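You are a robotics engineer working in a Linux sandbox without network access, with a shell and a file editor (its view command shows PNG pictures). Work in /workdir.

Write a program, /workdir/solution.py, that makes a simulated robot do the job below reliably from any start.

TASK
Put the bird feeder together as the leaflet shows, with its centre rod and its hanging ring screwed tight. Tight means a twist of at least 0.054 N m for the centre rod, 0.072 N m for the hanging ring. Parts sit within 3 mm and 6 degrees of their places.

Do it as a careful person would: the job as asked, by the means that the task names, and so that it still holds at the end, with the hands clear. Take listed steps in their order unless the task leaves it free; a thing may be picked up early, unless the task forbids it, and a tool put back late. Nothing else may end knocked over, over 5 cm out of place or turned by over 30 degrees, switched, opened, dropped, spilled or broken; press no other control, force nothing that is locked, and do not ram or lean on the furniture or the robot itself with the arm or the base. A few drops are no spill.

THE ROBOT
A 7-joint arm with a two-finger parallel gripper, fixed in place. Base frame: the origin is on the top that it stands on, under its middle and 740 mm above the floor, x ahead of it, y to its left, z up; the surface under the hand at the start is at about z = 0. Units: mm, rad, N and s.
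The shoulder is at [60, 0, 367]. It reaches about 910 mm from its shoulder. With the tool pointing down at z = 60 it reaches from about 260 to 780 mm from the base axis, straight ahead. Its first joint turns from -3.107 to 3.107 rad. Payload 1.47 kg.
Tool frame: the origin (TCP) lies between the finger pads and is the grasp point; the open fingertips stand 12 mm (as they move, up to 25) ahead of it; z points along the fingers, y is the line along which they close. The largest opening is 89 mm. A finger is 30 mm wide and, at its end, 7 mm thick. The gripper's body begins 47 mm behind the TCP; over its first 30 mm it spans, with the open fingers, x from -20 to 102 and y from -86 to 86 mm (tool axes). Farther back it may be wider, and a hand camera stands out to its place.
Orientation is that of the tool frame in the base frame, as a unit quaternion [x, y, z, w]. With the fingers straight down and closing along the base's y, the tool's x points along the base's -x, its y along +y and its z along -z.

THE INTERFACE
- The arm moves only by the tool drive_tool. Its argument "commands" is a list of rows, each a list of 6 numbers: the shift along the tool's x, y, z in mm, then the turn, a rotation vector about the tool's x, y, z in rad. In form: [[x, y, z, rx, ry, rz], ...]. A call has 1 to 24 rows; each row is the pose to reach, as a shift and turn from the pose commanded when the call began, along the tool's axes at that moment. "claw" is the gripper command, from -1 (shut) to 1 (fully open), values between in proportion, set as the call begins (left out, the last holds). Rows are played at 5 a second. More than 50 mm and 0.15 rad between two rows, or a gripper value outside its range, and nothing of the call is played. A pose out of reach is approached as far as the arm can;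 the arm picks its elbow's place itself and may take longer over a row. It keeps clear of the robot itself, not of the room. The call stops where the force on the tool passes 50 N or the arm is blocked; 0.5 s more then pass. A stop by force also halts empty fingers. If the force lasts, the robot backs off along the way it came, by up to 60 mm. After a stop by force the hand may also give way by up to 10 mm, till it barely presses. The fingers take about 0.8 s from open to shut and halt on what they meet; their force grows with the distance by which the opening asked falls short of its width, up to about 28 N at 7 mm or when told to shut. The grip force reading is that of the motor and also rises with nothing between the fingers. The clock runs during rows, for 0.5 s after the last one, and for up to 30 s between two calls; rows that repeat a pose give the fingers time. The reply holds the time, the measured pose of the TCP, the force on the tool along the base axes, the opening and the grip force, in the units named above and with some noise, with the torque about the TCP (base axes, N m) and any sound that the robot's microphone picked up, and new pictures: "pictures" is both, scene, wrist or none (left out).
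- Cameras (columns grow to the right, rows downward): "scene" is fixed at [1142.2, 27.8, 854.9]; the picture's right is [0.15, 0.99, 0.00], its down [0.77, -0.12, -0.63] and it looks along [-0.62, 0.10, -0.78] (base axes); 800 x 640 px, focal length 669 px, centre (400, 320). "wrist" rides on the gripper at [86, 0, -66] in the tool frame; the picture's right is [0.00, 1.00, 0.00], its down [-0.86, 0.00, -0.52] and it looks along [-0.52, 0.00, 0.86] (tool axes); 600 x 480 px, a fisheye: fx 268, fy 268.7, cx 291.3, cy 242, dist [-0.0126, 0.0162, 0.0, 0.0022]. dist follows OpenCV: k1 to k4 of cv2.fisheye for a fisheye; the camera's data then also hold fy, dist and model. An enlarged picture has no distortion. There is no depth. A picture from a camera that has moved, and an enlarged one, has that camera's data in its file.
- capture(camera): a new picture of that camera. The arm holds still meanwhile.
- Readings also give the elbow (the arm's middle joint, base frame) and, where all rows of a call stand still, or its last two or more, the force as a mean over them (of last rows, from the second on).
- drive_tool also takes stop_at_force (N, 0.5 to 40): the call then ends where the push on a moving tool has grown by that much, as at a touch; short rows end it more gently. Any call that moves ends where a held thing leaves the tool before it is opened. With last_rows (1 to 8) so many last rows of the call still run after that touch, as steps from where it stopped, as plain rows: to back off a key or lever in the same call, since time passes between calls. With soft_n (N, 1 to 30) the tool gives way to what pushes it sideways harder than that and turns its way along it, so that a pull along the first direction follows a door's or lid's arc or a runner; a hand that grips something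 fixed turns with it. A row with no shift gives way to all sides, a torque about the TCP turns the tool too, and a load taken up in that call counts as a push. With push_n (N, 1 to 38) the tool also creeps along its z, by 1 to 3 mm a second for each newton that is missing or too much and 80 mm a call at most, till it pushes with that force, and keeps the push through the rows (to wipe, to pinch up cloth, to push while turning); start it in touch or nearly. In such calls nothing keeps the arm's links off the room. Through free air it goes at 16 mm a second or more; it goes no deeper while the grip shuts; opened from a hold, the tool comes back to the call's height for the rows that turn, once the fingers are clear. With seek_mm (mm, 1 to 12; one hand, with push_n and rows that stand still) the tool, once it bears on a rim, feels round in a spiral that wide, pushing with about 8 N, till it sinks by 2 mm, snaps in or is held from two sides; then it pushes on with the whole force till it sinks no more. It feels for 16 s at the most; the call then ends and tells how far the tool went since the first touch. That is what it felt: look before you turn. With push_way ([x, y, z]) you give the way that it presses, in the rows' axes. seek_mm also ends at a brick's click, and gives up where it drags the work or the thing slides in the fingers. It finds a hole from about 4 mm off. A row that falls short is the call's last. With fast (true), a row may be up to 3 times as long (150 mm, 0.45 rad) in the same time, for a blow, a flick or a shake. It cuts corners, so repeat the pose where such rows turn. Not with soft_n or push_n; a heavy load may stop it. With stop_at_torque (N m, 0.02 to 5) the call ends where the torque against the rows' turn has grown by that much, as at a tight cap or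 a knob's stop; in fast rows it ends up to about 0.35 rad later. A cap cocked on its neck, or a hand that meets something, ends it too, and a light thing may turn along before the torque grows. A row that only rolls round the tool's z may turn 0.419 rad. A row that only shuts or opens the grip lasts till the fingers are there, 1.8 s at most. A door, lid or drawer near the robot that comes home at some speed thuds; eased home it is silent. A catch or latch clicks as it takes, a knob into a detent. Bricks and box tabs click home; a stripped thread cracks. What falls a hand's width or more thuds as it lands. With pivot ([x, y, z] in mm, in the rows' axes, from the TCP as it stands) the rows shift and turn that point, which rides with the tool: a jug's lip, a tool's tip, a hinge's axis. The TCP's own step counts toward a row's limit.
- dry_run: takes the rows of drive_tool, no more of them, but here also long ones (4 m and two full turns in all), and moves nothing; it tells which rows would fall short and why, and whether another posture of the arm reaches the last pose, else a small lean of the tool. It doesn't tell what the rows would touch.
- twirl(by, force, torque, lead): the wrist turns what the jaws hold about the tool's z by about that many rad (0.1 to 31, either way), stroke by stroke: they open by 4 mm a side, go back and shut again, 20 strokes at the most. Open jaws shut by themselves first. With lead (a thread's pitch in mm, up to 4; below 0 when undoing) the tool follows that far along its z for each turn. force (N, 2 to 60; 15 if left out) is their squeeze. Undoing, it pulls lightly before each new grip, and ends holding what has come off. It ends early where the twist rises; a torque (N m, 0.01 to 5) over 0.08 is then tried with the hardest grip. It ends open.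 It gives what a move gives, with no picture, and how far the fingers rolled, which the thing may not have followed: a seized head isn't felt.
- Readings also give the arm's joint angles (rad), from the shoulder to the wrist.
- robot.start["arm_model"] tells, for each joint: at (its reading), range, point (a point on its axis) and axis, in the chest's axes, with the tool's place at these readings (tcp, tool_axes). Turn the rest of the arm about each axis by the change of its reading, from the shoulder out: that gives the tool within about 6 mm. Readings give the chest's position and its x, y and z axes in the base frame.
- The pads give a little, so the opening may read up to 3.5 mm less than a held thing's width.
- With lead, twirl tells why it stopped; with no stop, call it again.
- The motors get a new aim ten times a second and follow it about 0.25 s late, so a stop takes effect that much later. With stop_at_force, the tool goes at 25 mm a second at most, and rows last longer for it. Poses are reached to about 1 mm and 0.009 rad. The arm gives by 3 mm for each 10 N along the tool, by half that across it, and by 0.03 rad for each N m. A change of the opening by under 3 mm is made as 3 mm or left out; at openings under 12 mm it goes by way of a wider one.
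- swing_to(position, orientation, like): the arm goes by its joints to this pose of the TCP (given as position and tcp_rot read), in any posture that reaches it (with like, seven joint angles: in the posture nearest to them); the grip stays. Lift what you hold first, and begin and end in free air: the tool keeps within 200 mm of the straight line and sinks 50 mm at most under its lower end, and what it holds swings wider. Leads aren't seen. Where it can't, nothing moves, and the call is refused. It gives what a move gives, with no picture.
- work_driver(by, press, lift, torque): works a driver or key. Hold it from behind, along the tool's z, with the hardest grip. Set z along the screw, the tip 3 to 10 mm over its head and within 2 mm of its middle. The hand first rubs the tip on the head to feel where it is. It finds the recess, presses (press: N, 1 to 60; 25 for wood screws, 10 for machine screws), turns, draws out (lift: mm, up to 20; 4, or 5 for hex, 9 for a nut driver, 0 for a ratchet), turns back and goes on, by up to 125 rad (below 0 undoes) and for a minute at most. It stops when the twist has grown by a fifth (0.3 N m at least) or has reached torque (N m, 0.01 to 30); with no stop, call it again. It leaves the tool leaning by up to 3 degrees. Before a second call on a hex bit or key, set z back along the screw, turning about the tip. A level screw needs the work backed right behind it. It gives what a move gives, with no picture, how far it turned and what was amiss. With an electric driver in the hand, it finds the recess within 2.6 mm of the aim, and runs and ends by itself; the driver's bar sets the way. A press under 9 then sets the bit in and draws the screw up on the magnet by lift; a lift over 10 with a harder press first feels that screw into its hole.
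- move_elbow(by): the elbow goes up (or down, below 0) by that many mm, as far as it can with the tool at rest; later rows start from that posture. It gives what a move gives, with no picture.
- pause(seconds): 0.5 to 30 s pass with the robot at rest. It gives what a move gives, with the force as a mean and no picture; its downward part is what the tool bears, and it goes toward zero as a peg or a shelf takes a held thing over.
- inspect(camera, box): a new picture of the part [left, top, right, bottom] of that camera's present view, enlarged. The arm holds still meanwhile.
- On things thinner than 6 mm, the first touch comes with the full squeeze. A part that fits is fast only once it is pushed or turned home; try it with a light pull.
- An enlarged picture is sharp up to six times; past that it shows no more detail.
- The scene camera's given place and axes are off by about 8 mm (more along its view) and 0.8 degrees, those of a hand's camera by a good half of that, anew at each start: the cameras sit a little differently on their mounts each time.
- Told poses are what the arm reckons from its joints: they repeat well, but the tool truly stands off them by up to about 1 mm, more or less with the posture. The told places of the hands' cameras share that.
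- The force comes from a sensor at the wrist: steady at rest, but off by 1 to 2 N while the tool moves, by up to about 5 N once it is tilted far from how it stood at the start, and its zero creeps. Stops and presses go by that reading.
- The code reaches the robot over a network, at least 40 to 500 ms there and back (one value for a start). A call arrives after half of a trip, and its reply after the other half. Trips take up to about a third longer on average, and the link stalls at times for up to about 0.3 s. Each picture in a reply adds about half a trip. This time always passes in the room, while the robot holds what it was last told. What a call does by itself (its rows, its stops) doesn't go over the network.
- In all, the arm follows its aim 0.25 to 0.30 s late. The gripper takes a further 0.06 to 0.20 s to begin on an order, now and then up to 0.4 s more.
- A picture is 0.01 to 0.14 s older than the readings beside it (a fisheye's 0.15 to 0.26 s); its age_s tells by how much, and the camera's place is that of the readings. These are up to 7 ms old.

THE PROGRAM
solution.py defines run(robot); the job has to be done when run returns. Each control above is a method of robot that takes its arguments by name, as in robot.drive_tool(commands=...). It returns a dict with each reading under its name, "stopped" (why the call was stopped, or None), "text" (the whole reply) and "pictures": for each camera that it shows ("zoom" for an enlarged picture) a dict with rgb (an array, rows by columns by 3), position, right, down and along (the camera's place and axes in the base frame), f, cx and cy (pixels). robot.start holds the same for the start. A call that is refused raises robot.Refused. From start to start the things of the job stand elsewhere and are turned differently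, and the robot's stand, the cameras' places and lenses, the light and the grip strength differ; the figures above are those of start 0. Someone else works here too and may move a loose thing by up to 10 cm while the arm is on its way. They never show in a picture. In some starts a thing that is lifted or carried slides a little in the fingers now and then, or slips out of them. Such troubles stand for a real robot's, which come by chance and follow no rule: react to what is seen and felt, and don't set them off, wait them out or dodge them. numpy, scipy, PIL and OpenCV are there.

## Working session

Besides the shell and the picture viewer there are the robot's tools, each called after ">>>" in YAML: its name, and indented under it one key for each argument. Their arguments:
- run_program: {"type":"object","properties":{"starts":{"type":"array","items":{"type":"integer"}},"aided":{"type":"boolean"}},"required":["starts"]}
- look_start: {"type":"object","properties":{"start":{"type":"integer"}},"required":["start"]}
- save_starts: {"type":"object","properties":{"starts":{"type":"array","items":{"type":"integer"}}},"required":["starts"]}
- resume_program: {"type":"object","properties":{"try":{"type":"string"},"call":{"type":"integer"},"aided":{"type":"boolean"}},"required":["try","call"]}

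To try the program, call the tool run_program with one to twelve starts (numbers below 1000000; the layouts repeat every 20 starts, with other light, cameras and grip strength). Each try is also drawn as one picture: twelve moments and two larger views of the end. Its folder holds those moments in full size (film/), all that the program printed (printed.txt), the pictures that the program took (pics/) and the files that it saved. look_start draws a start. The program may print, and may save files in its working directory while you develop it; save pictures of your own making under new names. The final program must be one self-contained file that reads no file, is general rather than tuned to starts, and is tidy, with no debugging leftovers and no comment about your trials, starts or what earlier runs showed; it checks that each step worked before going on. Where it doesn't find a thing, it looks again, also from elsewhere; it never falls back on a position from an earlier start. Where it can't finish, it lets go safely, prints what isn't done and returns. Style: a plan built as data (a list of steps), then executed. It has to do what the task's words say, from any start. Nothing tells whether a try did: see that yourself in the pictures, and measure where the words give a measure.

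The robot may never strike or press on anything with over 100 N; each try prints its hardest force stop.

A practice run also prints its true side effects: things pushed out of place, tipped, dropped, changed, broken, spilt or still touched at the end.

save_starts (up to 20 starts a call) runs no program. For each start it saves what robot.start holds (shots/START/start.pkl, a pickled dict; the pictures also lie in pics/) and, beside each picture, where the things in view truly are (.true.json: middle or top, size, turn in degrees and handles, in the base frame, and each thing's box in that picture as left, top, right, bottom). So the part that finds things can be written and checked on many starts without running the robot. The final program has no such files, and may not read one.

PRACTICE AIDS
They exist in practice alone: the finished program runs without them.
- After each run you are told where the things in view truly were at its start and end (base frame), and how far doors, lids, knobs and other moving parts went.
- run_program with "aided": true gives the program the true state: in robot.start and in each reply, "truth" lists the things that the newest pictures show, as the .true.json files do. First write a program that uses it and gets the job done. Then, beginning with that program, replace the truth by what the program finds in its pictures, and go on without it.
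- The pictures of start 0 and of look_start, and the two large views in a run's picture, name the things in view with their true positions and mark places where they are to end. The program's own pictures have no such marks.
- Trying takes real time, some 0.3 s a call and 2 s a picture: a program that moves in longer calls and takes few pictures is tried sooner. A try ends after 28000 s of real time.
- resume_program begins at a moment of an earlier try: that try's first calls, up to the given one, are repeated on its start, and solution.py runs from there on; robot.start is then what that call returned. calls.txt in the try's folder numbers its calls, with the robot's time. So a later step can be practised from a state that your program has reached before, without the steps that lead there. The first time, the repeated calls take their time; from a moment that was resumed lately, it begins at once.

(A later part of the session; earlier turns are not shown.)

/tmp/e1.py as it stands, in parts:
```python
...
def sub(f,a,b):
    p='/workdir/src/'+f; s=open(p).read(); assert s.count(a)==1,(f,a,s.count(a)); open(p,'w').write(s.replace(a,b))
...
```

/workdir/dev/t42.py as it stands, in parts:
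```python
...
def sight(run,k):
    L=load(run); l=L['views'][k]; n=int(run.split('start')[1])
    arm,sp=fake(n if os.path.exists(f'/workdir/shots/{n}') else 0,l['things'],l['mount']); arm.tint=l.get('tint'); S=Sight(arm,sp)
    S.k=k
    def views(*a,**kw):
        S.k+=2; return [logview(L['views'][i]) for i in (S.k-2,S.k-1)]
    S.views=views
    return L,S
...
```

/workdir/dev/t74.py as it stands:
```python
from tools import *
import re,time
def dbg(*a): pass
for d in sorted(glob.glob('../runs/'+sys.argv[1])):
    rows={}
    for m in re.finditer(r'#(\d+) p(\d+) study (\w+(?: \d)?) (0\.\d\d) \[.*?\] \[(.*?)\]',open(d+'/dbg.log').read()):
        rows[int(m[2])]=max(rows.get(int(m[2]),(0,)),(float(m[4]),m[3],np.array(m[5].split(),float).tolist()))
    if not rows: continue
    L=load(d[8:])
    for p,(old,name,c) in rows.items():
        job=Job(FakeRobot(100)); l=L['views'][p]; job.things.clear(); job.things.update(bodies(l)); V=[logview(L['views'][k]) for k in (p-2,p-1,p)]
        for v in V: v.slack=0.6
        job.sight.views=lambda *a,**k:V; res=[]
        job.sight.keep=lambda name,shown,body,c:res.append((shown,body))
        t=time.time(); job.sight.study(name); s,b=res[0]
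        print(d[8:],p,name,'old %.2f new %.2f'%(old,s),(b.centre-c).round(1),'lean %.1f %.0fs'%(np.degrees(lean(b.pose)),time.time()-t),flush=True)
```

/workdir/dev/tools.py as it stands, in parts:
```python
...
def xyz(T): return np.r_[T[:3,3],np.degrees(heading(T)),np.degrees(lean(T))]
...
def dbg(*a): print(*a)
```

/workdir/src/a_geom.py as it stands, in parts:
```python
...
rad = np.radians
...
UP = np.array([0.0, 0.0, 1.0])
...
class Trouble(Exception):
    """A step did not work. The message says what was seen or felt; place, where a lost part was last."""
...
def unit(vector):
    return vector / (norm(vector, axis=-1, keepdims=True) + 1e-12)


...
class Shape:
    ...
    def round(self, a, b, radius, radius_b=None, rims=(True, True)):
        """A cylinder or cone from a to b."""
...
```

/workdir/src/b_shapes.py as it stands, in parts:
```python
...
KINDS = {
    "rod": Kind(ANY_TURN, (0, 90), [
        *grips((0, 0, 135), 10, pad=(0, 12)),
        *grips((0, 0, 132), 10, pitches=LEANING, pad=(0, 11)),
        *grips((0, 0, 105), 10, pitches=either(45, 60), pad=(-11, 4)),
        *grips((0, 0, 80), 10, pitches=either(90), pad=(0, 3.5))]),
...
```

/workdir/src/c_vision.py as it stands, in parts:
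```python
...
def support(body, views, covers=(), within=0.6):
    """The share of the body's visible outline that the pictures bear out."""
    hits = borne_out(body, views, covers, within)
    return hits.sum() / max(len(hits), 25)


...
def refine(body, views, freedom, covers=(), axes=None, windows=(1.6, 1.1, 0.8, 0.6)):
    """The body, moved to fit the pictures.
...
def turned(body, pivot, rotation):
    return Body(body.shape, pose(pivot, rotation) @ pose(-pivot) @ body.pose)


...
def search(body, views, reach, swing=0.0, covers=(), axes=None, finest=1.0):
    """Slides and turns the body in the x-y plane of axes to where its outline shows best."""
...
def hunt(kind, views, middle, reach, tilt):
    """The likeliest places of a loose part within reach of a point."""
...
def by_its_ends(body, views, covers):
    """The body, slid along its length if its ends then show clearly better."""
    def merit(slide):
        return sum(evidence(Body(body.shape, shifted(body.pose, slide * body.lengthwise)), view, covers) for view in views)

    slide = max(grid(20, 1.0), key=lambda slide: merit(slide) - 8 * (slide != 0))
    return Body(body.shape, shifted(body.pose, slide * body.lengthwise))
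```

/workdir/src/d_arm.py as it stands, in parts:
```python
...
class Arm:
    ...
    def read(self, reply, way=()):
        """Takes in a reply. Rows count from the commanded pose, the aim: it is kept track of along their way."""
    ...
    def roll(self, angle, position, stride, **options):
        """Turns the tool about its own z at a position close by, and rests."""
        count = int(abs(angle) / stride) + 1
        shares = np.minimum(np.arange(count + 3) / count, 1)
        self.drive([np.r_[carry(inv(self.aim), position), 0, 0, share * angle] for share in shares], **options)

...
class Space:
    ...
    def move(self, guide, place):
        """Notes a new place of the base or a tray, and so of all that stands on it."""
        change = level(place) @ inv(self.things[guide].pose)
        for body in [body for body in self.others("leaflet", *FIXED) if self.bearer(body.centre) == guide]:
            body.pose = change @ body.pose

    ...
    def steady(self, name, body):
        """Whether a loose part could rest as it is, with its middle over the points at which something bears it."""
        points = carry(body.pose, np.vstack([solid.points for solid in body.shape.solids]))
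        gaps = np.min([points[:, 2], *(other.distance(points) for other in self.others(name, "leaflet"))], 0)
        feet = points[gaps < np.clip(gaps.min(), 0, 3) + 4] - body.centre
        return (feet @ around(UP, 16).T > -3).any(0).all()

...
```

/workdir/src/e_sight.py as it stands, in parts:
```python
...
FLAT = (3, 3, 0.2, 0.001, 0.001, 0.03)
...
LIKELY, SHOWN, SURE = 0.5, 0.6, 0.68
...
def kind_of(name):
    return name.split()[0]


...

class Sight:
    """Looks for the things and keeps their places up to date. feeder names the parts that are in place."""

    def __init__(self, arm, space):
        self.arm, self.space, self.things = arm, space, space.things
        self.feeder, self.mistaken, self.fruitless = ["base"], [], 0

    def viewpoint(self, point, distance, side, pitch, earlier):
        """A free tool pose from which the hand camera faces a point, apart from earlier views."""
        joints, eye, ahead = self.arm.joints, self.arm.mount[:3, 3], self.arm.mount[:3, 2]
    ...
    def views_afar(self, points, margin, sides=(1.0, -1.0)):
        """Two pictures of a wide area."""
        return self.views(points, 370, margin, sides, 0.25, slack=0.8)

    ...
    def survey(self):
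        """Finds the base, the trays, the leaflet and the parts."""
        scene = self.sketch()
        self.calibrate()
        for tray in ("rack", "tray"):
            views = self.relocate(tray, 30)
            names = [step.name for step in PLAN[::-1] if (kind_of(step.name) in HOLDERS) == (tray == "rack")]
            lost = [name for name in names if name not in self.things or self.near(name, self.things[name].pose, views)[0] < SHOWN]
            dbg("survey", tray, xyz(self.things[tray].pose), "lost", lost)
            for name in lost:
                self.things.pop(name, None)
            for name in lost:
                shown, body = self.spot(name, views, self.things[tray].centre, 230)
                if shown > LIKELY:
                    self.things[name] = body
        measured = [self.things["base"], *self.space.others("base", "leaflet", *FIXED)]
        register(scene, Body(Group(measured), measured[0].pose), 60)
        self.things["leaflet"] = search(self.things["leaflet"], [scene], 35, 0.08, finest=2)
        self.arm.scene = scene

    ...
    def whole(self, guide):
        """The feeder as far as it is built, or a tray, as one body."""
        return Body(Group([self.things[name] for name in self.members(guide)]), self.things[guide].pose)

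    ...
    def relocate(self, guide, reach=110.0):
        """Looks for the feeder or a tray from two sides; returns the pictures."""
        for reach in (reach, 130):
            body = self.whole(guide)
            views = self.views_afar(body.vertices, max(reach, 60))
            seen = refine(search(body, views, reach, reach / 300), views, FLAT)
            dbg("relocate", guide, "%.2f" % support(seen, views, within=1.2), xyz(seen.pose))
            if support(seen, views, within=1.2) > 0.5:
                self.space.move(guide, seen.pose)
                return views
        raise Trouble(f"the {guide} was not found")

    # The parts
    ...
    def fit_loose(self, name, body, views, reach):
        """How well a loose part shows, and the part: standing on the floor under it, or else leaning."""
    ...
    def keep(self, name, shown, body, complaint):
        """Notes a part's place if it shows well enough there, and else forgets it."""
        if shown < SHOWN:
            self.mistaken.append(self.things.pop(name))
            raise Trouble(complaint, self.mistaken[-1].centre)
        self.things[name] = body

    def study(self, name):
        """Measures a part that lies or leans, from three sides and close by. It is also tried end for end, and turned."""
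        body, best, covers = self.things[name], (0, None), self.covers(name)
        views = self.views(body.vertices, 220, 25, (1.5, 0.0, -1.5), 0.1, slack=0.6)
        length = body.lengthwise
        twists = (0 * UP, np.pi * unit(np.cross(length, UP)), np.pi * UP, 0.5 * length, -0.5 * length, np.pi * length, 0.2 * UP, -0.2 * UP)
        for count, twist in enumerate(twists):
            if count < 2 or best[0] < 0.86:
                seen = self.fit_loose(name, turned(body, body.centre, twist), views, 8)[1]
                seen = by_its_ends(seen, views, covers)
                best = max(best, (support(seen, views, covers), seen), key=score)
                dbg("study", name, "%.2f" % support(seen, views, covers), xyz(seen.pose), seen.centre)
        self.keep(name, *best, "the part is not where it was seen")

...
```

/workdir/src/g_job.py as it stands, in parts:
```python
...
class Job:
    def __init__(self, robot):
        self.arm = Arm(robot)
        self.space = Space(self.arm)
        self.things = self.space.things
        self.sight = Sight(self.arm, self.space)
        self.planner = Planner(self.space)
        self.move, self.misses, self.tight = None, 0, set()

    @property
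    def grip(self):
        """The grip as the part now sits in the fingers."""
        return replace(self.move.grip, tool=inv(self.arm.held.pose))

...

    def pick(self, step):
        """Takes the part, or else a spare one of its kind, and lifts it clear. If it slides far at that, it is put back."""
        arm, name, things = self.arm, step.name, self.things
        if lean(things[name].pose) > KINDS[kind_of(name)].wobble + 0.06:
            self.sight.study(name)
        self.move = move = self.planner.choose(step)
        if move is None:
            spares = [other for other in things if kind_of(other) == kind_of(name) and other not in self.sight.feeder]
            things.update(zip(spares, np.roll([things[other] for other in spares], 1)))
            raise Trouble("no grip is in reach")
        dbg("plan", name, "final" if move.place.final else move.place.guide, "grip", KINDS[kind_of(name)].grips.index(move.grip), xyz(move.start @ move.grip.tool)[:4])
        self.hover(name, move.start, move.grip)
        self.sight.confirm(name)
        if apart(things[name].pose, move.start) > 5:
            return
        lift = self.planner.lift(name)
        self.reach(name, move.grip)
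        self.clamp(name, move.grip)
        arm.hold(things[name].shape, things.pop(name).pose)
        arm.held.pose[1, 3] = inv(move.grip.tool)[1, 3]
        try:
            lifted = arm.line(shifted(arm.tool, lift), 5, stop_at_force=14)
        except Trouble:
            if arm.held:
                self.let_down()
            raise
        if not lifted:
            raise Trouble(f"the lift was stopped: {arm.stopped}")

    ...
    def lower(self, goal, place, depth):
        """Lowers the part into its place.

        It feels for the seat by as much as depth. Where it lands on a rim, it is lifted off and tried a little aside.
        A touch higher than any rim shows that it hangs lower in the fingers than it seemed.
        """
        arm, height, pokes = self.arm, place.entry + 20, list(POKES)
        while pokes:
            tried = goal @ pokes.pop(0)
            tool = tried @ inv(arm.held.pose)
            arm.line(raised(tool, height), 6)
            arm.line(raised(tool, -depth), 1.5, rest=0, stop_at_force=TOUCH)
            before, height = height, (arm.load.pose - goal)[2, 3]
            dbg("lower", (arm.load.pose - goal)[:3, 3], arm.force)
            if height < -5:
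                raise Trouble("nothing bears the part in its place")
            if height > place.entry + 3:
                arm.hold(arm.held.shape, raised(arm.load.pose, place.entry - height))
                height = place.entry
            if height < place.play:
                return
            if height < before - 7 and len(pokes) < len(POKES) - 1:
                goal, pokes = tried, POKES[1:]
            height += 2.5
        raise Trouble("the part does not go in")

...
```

View /workdir/pics/m.png

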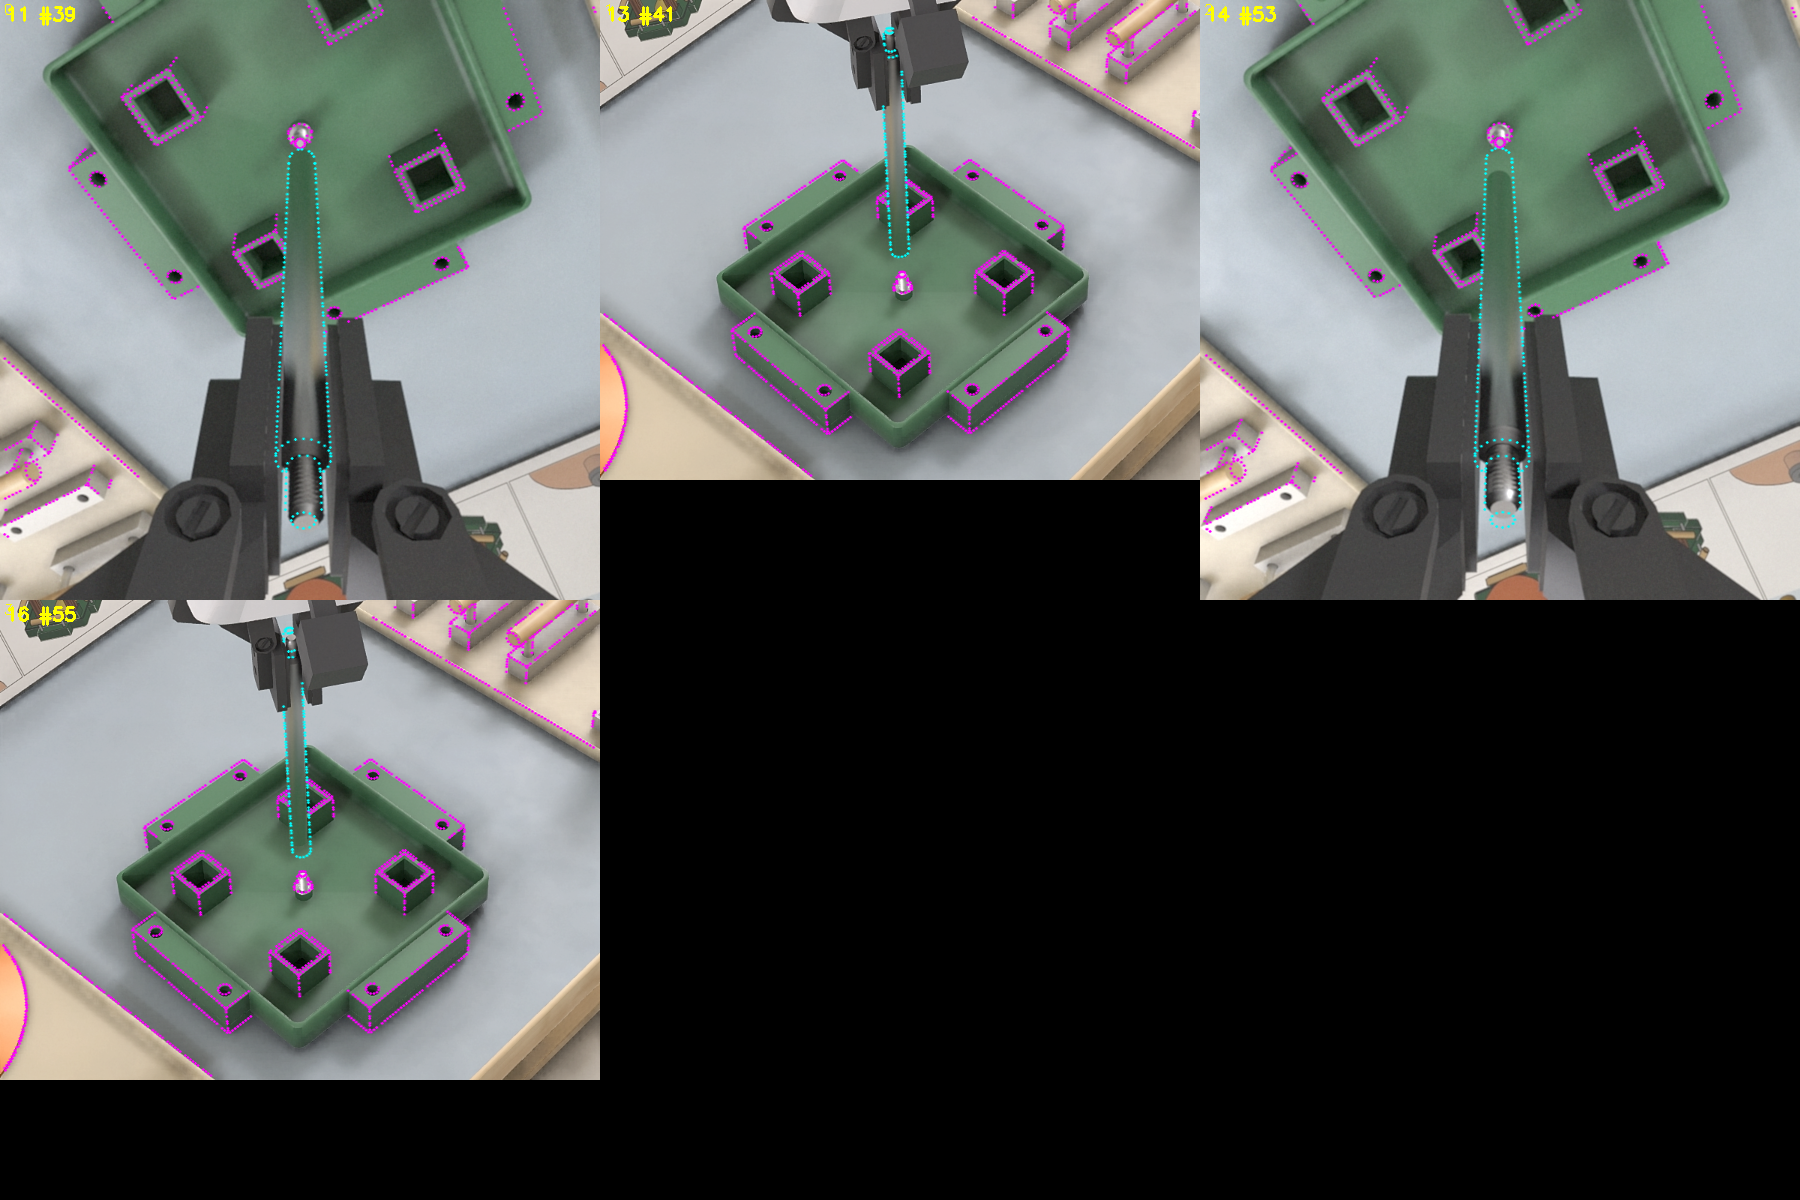

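```bash
cd /workdir; cp -r src src_v7; cat > /tmp/e6.py <<'E'
exec(open('/tmp/e1.py').read().split("sub('d_arm.py'")[0])
sub('g_job.py','''            if height < -5:''','''            if height < -3:''')
sub('e_sight.py','''        """Looks for the feeder or a tray from two sides; returns the pictures."""
        for reach in (reach, 130):
            body = self.whole(guide)
            views = self.views_afar(body.vertices, max(reach, 60))
            seen = refine(search(body, views, reach, reach / 300), views, FLAT)
            dbg("relocate", guide, "%.2f" % support(seen, views, within=1.2), xyz(seen.pose))
            if support(seen, views, within=1.2) > 0.5:
                self.space.move(guide, seen.pose)
                return views
        raise Trouble(f"the {guide} was not found")
''','''        """Looks for the feeder or a tray from two sides, and once more over a wider area if in doubt; returns the pictures."""
        for reach, enough in ((reach, SHOWN), (130, LIKELY)):
            body = self.whole(guide)
            views = self.views_afar(body.vertices, reach)
            fits = [refine(search(body, views, part, part / 300), views, FLAT) for part in (reach / 2, reach)]
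            shown, seen = max(((support(fit, views, within=1.2), fit) for fit in fits), key=score)
            dbg("relocate", guide, "%.2f" % shown, xyz(seen.pose), [round(support(fit, views, within=1.2), 2) for fit in fits])
            if shown > enough:
                self.space.move(guide, seen.pose)
                return views
        raise Trouble(f"the {guide} was not found")
''')
sub('e_sight.py','''views = self.relocate(tray, 30)''','''views = self.relocate(tray, 60)''')
sub('e_sight.py','''        """Measures a part that lies or leans, from three sides and close by. It is also tried end for end, and turned."""
        body, best, covers = self.things[name], (0, None), self.covers(name)
        views = self.views(body.vertices, 220, 25, (1.5, 0.0, -1.5), 0.1, slack=0.6)
        length = body.lengthwise
        twists = (0 * UP, np.pi * unit(np.cross(length, UP)), np.pi * UP, 0.5 * length, -0.5 * length, np.pi * length, 0.2 * UP, -0.2 * UP)
        for count, twist in enumerate(twists):
            if count < 2 or best[0] < 0.86:
                seen = self.fit_loose(name, turned(body, body.centre, twist), views, 8)[1]
                seen = by_its_ends(seen, views, covers)
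                best = max(best, (support(seen, views, covers), seen), key=score)
                dbg("study", name, "%.2f" % support(seen, views, covers), xyz(seen.pose), seen.centre)
''','''        """Measures a part that lies or leans, from three sides and close by. A pose in which it could not rest counts less."""
        body, best, covers = self.things[name], (0, None), self.covers(name)
        views = self.views(body.vertices, 220, 25, (1.5, 0.0, -1.5), 0.1, slack=0.6)
        for count, guess in enumerate(guesses(kind_of(name), body, views)):
            seen = by_its_ends(self.fit_loose(name, guess, views, 8)[1], views, covers)
            best = max(best, (support(seen, views, covers) - 0.15 * (not self.space.steady(name, seen)), seen), key=score)
            dbg("study", name, "%.2f" % support(seen, views, covers), xyz(seen.pose), seen.centre, self.space.steady(name, seen))
            if count and best[0] > 0.86:
                break
''')
sub('e_sight.py','''class Sight:
''','''def guesses(kind, body, views):
    """Poses to try for a part that was seen at one: the same, end for end, at rest close by, and turned."""
    length = body.lengthwise
    yield from (body, turned(body, body.centre, np.pi * unit(np.cross(length, UP))))
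    for tilt in KINDS[kind].tilts[::-1]:
        yield from hunt(kind, views, body.centre * (1, 1, 0) + 3 * UP, 40, rad(tilt))[:2]
    for twist in (np.pi * UP, 0.5 * length, -0.5 * length, np.pi * length, 0.2 * UP, -0.2 * UP):
        yield turned(body, body.centre, twist)


class Sight:
''')
sub('e_sight.py','''        if shown < SHOWN:
            self.mistaken.append(self.things.pop(name))
            raise Trouble(complaint, self.mistaken[-1].centre)
        self.things[name] = body
''','''        if shown < SHOWN:
            raise Trouble(complaint, self.forget(name))
        self.things[name] = body

    def forget(self, name):
        """Gives up a part's place as false; returns where that was."""
        self.mistaken.append(self.things.pop(name))
        return self.mistaken[-1].centre
''')
sub('g_job.py','''        if move is None:
            spares = [other for other in things if kind_of(other) == kind_of(name) and other not in self.sight.feeder]
            things.update(zip(spares, np.roll([things[other] for other in spares], 1)))
            raise Trouble("no grip is in reach")
''','''        if move is None:
            raise Trouble("no grip is in reach", self.pass_over(name))
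''')
sub('g_job.py','''    def pick(self, step):
''','''    def pass_over(self, name):
        """Takes a spare part in place of one without a grip. When all have had their turn, it is looked for anew."""
        things = self.things
        spares = [other for other in things if kind_of(other) == kind_of(name) and other not in self.sight.feeder]
        self.passed[name] += 1
        if self.passed[name] % len(spares) == 0:
            return self.sight.forget(name)
        return things.update(zip(spares, np.roll([things[other] for other in spares], 1)))

    def pick(self, step):
''')
sub('g_job.py','''        self.move, self.misses, self.tight = None, 0, set()
''','''        self.move, self.misses, self.passed, self.tight = None, 0, collections.Counter(), set()
''')
E
python3 /tmp/e6.py; sed -n 1,32p src/a_geom.py; cat dev/t52.py
```

```text
"""Assembles the bird feeder in the order of its leaflet.

The hand camera is calibrated on the feeder base. Every part is found by fitting
its outline to pictures, measured again in the fingers, set in its place by
sight and touch, and checked there. Units: mm, rad, N. Poses are 4 x 4 matrices.
"""
import contextlib
import copy
import functools
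import itertools
import operator
from dataclasses import dataclass, replace

import cv2
import numpy as np
from scipy.optimize import least_squares
from scipy.spatial import ConvexHull
from scipy.spatial.transform import Rotation

rad = np.radians
norm = np.linalg.norm
inv = np.linalg.inv
score = operator.itemgetter(0)
UP = np.array([0.0, 0.0, 1.0])
QUARTERS = [k * np.pi / 2 for k in range(4)]


class Trouble(Exception):
    """A step did not work. The message says what was seen or felt; place, where a lost part was last."""

    def __init__(self, message, place=None):
        super().__init__(message)
# replay the survey on logged views with the present code
from t42 import *
import tools
for run in sys.argv[1:]:
    txt=open(f'/workdir/runs/{run}/dbg.log').read()
    k=int(re.search(r'p(\d+) survey rack',txt).group(1))-1
    L,S=sight(run,k); print('==',run); t=time.time(); msgs=[]; tools.dbg=lambda *a:msgs.append(a)
    for tray in ("rack","tray"):
        views=S.relocate(tray,30)
        names = [step.name for step in PLAN[::-1] if (kind_of(step.name) in HOLDERS) == (tray == "rack")]
        lost = [name for name in names if name not in S.things or S.near(name, S.things[name].pose, views)[0] < SHOWN]
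        for name in lost: S.things.pop(name,None)
        for name in lost:
            msgs.clear(); sh,b=S.spot(name,views,S.things[tray].centre,230)
            if sh>LIKELY: S.things[name]=b
            uns=[m for m in msgs if m[0].startswith('  loose') and not m[2] and float(m[0].split()[1])>.45]
            if tray=='rack' or uns or sh<.6: print('  ',name,'%.2f'%sh,b and xyz(b.pose),'UNSTEADY' if uns else '',*[(m[0].split()[1],m[1].round().tolist()) for m in uns],flush=True)
```

```bash
cd /workdir; cat > /tmp/e7.py <<'E'
exec(open('/tmp/e1.py').read().split("sub('d_arm.py'")[0])
sub('a_geom.py','import contextlib\n','import collections\nimport contextlib\n')
sub('g_job.py','''            raise Trouble("no grip is in reach", self.pass_over(name))
''','''            self.pass_over(name)
            raise Trouble("no grip is in reach")
''')
sub('g_job.py','''        if self.passed[name] % len(spares) == 0:
            return self.sight.forget(name)
        return things.update(zip(spares, np.roll([things[other] for other in spares], 1)))
''','''        if self.passed[name] % len(spares):
            things.update(zip(spares, np.roll([things[other] for other in spares], 1)))
        else:
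            self.sight.forget(name)
''')
E
python3 /tmp/e7.py; cd dev; cat t42.py; sed -i 's/^def dbg(\*a): pass/import tools; tools.dbg=lambda *a:None/; s/^    if not rows: continue/    if not rows or not (__import__("os").path.exists(d+"\/log.stream") or __import__("os").path.exists(d+"\/log.pkl")): continue/' t74.py; sed -i 's/for p,(old,name,c) in rows.items():/for p,(old,name,c) in list(rows.items())[:7]:/' t74.py; (timeout 560 python3 t74.py '028_start12[80]*' > /tmp/a.txt &  timeout 560 python3 t74.py '02[6-7]_*' > /tmp/b.txt; wait); cat /tmp/a.txt /tmp/b.txt
```

```text
# replay the survey (after calibration) on logged views
from tools import *
import re,time
def sight(run,k):
    L=load(run); l=L['views'][k]; n=int(run.split('start')[1])
    arm,sp=fake(n if os.path.exists(f'/workdir/shots/{n}') else 0,l['things'],l['mount']); arm.tint=l.get('tint'); S=Sight(arm,sp)
    S.k=k
    def views(*a,**kw):
        S.k+=2; return [logview(L['views'][i]) for i in (S.k-2,S.k-1)]
    S.views=views
    return L,S
import os
if __name__=='__main__':
  for run in sys.argv[1:]:
    txt=open(f'/workdir/runs/{run}/dbg.log').read()
    k=int(re.search(r'p(\d+) survey rack',txt).group(1))-1
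    L,S=sight(run,k); print('==',run); t=time.time()
    for tray in ("rack","tray"):
        views=S.relocate(tray,30)
        names = [step.name for step in PLAN[::-1] if (kind_of(step.name) in HOLDERS) == (tray == "rack")]
        lost = [name for name in names if name not in S.things or S.near(name, S.things[name].pose, views)[0] < SHOWN]
        for name in lost: S.things.pop(name,None)
        for name in lost: S.spot(name,views,S.things[tray].centre,230)
    print('%.0f s'%(time.time()-t))
028_start120 90 perch 1 old 0.94 new 0.94 [-0. -0. -0.] lean 0.0 8s
028_start128 86 perch 2 old 0.63 new 0.91 [-16.2 -12.3 -13.4] lean 84.0 14s
028_start128 95 perch 3 old 0.74 new 0.96 [-18.6 -16.4 -13.6] lean 83.9 16s
028_start128 104 perch 4 old 0.74 new 0.92 [-19.  -16.2 -12.7] lean 84.0 15s
028_start128 107 perch 4 old 0.73 new 0.95 [-19.1 -16.3 -12.6] lean 84.0 16s
028_start128 110 perch 4 old 0.73 new 0.93 [-19.  -16.2 -12.6] lean 84.0 15s
028_start128 113 perch 4 old 0.74 new 0.96 [-19.  -16.2 -12.5] lean 83.9 15s
028_start128 116 perch 4 old 0.74 new 0.96 [-19.  -16.2 -12.7] lean 84.0 15s
026_start60 131 washer old 0.69 new 0.92 [0.1 0.2 0. ] lean 0.0 6s
026_start60 134 washer old 0.86 new 0.91 [-0.1  0.2  1. ] lean 0.0 6s
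026_start61 43 post 3 old 0.94 new 0.95 [-0.  -0.2 -0.5] lean 97.2 17s
026_start61 52 post 4 old 0.94 new 0.93 [-0.   0.  -0.6] lean 82.3 22s
026_start61 101 perch 2 old 0.90 new 0.90 [0.1 0.1 0.6] lean 108.0 12s
026_start61 107 perch 2 old 0.91 new 0.91 [0.1 0.2 0.8] lean 84.4 10s
026_start61 110 perch 2 old 0.90 new 0.90 [0.1 0.1 0.4] lean 84.4 12s
026_start68 89 perch 2 old 0.83 new 0.96 [ 0.4 -0.1  0.6] lean 84.5 9s
026_start68 93 perch 2 old 0.32 new 0.30 [ 30.7 -13.6   1.8] lean 0.0 55s
026_start68 98 perch 2 old 0.90 new 0.95 [0.5 0.  0.7] lean 84.0 9s
026_start68 107 perch 3 old 0.93 new 0.96 [0.4 0.2 0.5] lean 84.0 9s
026_start68 113 perch 3 old 0.90 new 0.91 [0.1 0.  0.7] lean 83.4 11s
026_start68 116 perch 3 old 0.92 new 0.91 [0.1 0.1 1. ] lean 83.9 10s
026_start68 152 washer old 0.86 new 0.95 [-0.2  0.   0. ] lean 0.0 6s
026_start70 83 perch 1 old 0.92 new 0.93 [ 0.1  0.  -0. ] lean 0.0 11s
027_start83 56 pane 1 old 0.92 new 0.92 [-0. -0.  0.] lean 73.1 14s
027_start90 56 pane 1 old 0.92 new 0.92 [ 0. -0. -0.] lean 73.1 14s
027_start93 56 pane 1 old 0.74 new 0.74 [-0.  0. -0.] lean 73.4 69s
027_start96 28 rod 1 old 0.85 new 0.96 [-11.6   2.9   1.9] lean 82.4 14s
```

```bash
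cd /workdir; ls; wc -l src/*.py
```

```text
b
build.sh
dev
pics
runs
shots
solution.py
src
src_v2
src_v3
src_v4
src_v5
src_v6
src_v7
start0
   302 src/a_geom.py
   337 src/b_shapes.py
   378 src/c_vision.py
   330 src/d_arm.py
   371 src/e_sight.py
   150 src/f_planner.py
   327 src/g_job.py
    15 src/z_run.py
  2210 total
```

```bash
cd /workdir; cat build.sh; cat b; diff -r src src_v7 | head -300
```

```text
#!/bin/bash
# build.sh            -> final program;  build.sh dev [extra.py] -> with development hooks
cd /workdir
if [ "$1" = dev ]; then cat src/*.py dev/hook.py $2 > solution.py; else cat src/*.py | grep -v '^\s*dbg(' > solution.py; fi
python3 -m py_compile solution.py && wc -l solution.py; rm -rf __pycache__
#!/bin/bash
# ./b LAST [resume state]
cd /workdir; printf 'LAST = "%s"\nRESUME = "%s"\n' "$1" "${2:+/workdir/runs/$2}" > /tmp/cfg.py; ./build.sh dev "dev/x1.py /tmp/cfg.py"
diff -r src/a_geom.py src_v7/a_geom.py
7d6
< import collections
diff -r src/e_sight.py src_v7/e_sight.py
40,49d39
< def guesses(kind, body, views):
<     """Poses to try for a part that was seen at one: the same, end for end, at rest close by, and turned."""
<     length = body.lengthwise
<     yield from (body, turned(body, body.centre, np.pi * unit(np.cross(length, UP))))
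<     for tilt in KINDS[kind].tilts[::-1]:
<         yield from hunt(kind, views, body.centre * (1, 1, 0) + 3 * UP, 40, rad(tilt))[:2]
<     for twist in (np.pi * UP, 0.5 * length, -0.5 * length, np.pi * length, 0.2 * UP, -0.2 * UP):
<         yield turned(body, body.centre, twist)
< 
< 
159c149
<             views = self.relocate(tray, 60)
---
>             views = self.relocate(tray, 30)
196,197c186,187
<         """Looks for the feeder or a tray from two sides, and once more over a wider area if in doubt; returns the pictures."""
<         for reach, enough in ((reach, SHOWN), (130, LIKELY)):
---
>         """Looks for the feeder or a tray from two sides; returns the pictures."""
>         for reach in (reach, 130):
199,203c189,192
<             views = self.views_afar(body.vertices, reach)
<             fits = [refine(search(body, views, part, part / 300), views, FLAT) for part in (reach / 2, reach)]
<             shown, seen = max(((support(fit, views, within=1.2), fit) for fit in fits), key=score)
<             dbg("relocate", guide, "%.2f" % shown, xyz(seen.pose), [round(support(fit, views, within=1.2), 2) for fit in fits])
<             if shown > enough:
---
>             views = self.views_afar(body.vertices, max(reach, 60))
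>             seen = refine(search(body, views, reach, reach / 300), views, FLAT)
>             dbg("relocate", guide, "%.2f" % support(seen, views, within=1.2), xyz(seen.pose))
>             if support(seen, views, within=1.2) > 0.5:
289c278,279
<             raise Trouble(complaint, self.forget(name))
---
>             self.mistaken.append(self.things.pop(name))
>             raise Trouble(complaint, self.mistaken[-1].centre)
292,296d281
<     def forget(self, name):
<         """Gives up a part's place as false; returns where that was."""
<         self.mistaken.append(self.things.pop(name))
<         return self.mistaken[-1].centre
< 
298c283
<         """Measures a part that lies or leans, from three sides and close by. A pose in which it could not rest counts less."""
---
>         """Measures a part that lies or leans, from three sides and close by. It is also tried end for end, and turned."""
301,306c286,293
<         for count, guess in enumerate(guesses(kind_of(name), body, views)):
<             seen = by_its_ends(self.fit_loose(name, guess, views, 8)[1], views, covers)
<             best = max(best, (support(seen, views, covers) - 0.15 * (not self.space.steady(name, seen)), seen), key=score)
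<             dbg("study", name, "%.2f" % support(seen, views, covers), xyz(seen.pose), seen.centre, self.space.steady(name, seen))
<             if count and best[0] > 0.86:
<                 break
---
>         length = body.lengthwise
>         twists = (0 * UP, np.pi * unit(np.cross(length, UP)), np.pi * UP, 0.5 * length, -0.5 * length, np.pi * length, 0.2 * UP, -0.2 * UP)
>         for count, twist in enumerate(twists):
>             if count < 2 or best[0] < 0.86:
>                 seen = self.fit_loose(name, turned(body, body.centre, twist), views, 8)[1]
>                 seen = by_its_ends(seen, views, covers)
>                 best = max(best, (support(seen, views, covers), seen), key=score)
>                 dbg("study", name, "%.2f" % support(seen, views, covers), xyz(seen.pose), seen.centre)
diff -r src/g_job.py src_v7/g_job.py
26c26
<         self.move, self.misses, self.passed, self.tight = None, 0, collections.Counter(), set()
---
>         self.move, self.misses, self.tight = None, 0, set()
74,83d73
<     def pass_over(self, name):
<         """Takes a spare part in place of one without a grip. When all have had their turn, it is looked for anew."""
<         things = self.things
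<         spares = [other for other in things if kind_of(other) == kind_of(name) and other not in self.sight.feeder]
<         self.passed[name] += 1
<         if self.passed[name] % len(spares):
<             things.update(zip(spares, np.roll([things[other] for other in spares], 1)))
<         else:
<             self.sight.forget(name)
< 
91c81,82
<             self.pass_over(name)
---
>             spares = [other for other in things if kind_of(other) == kind_of(name) and other not in self.sight.feeder]
>             things.update(zip(spares, np.roll([things[other] for other in spares], 1)))
163c154
<             if height < -3:
---
>             if height < -5:
```

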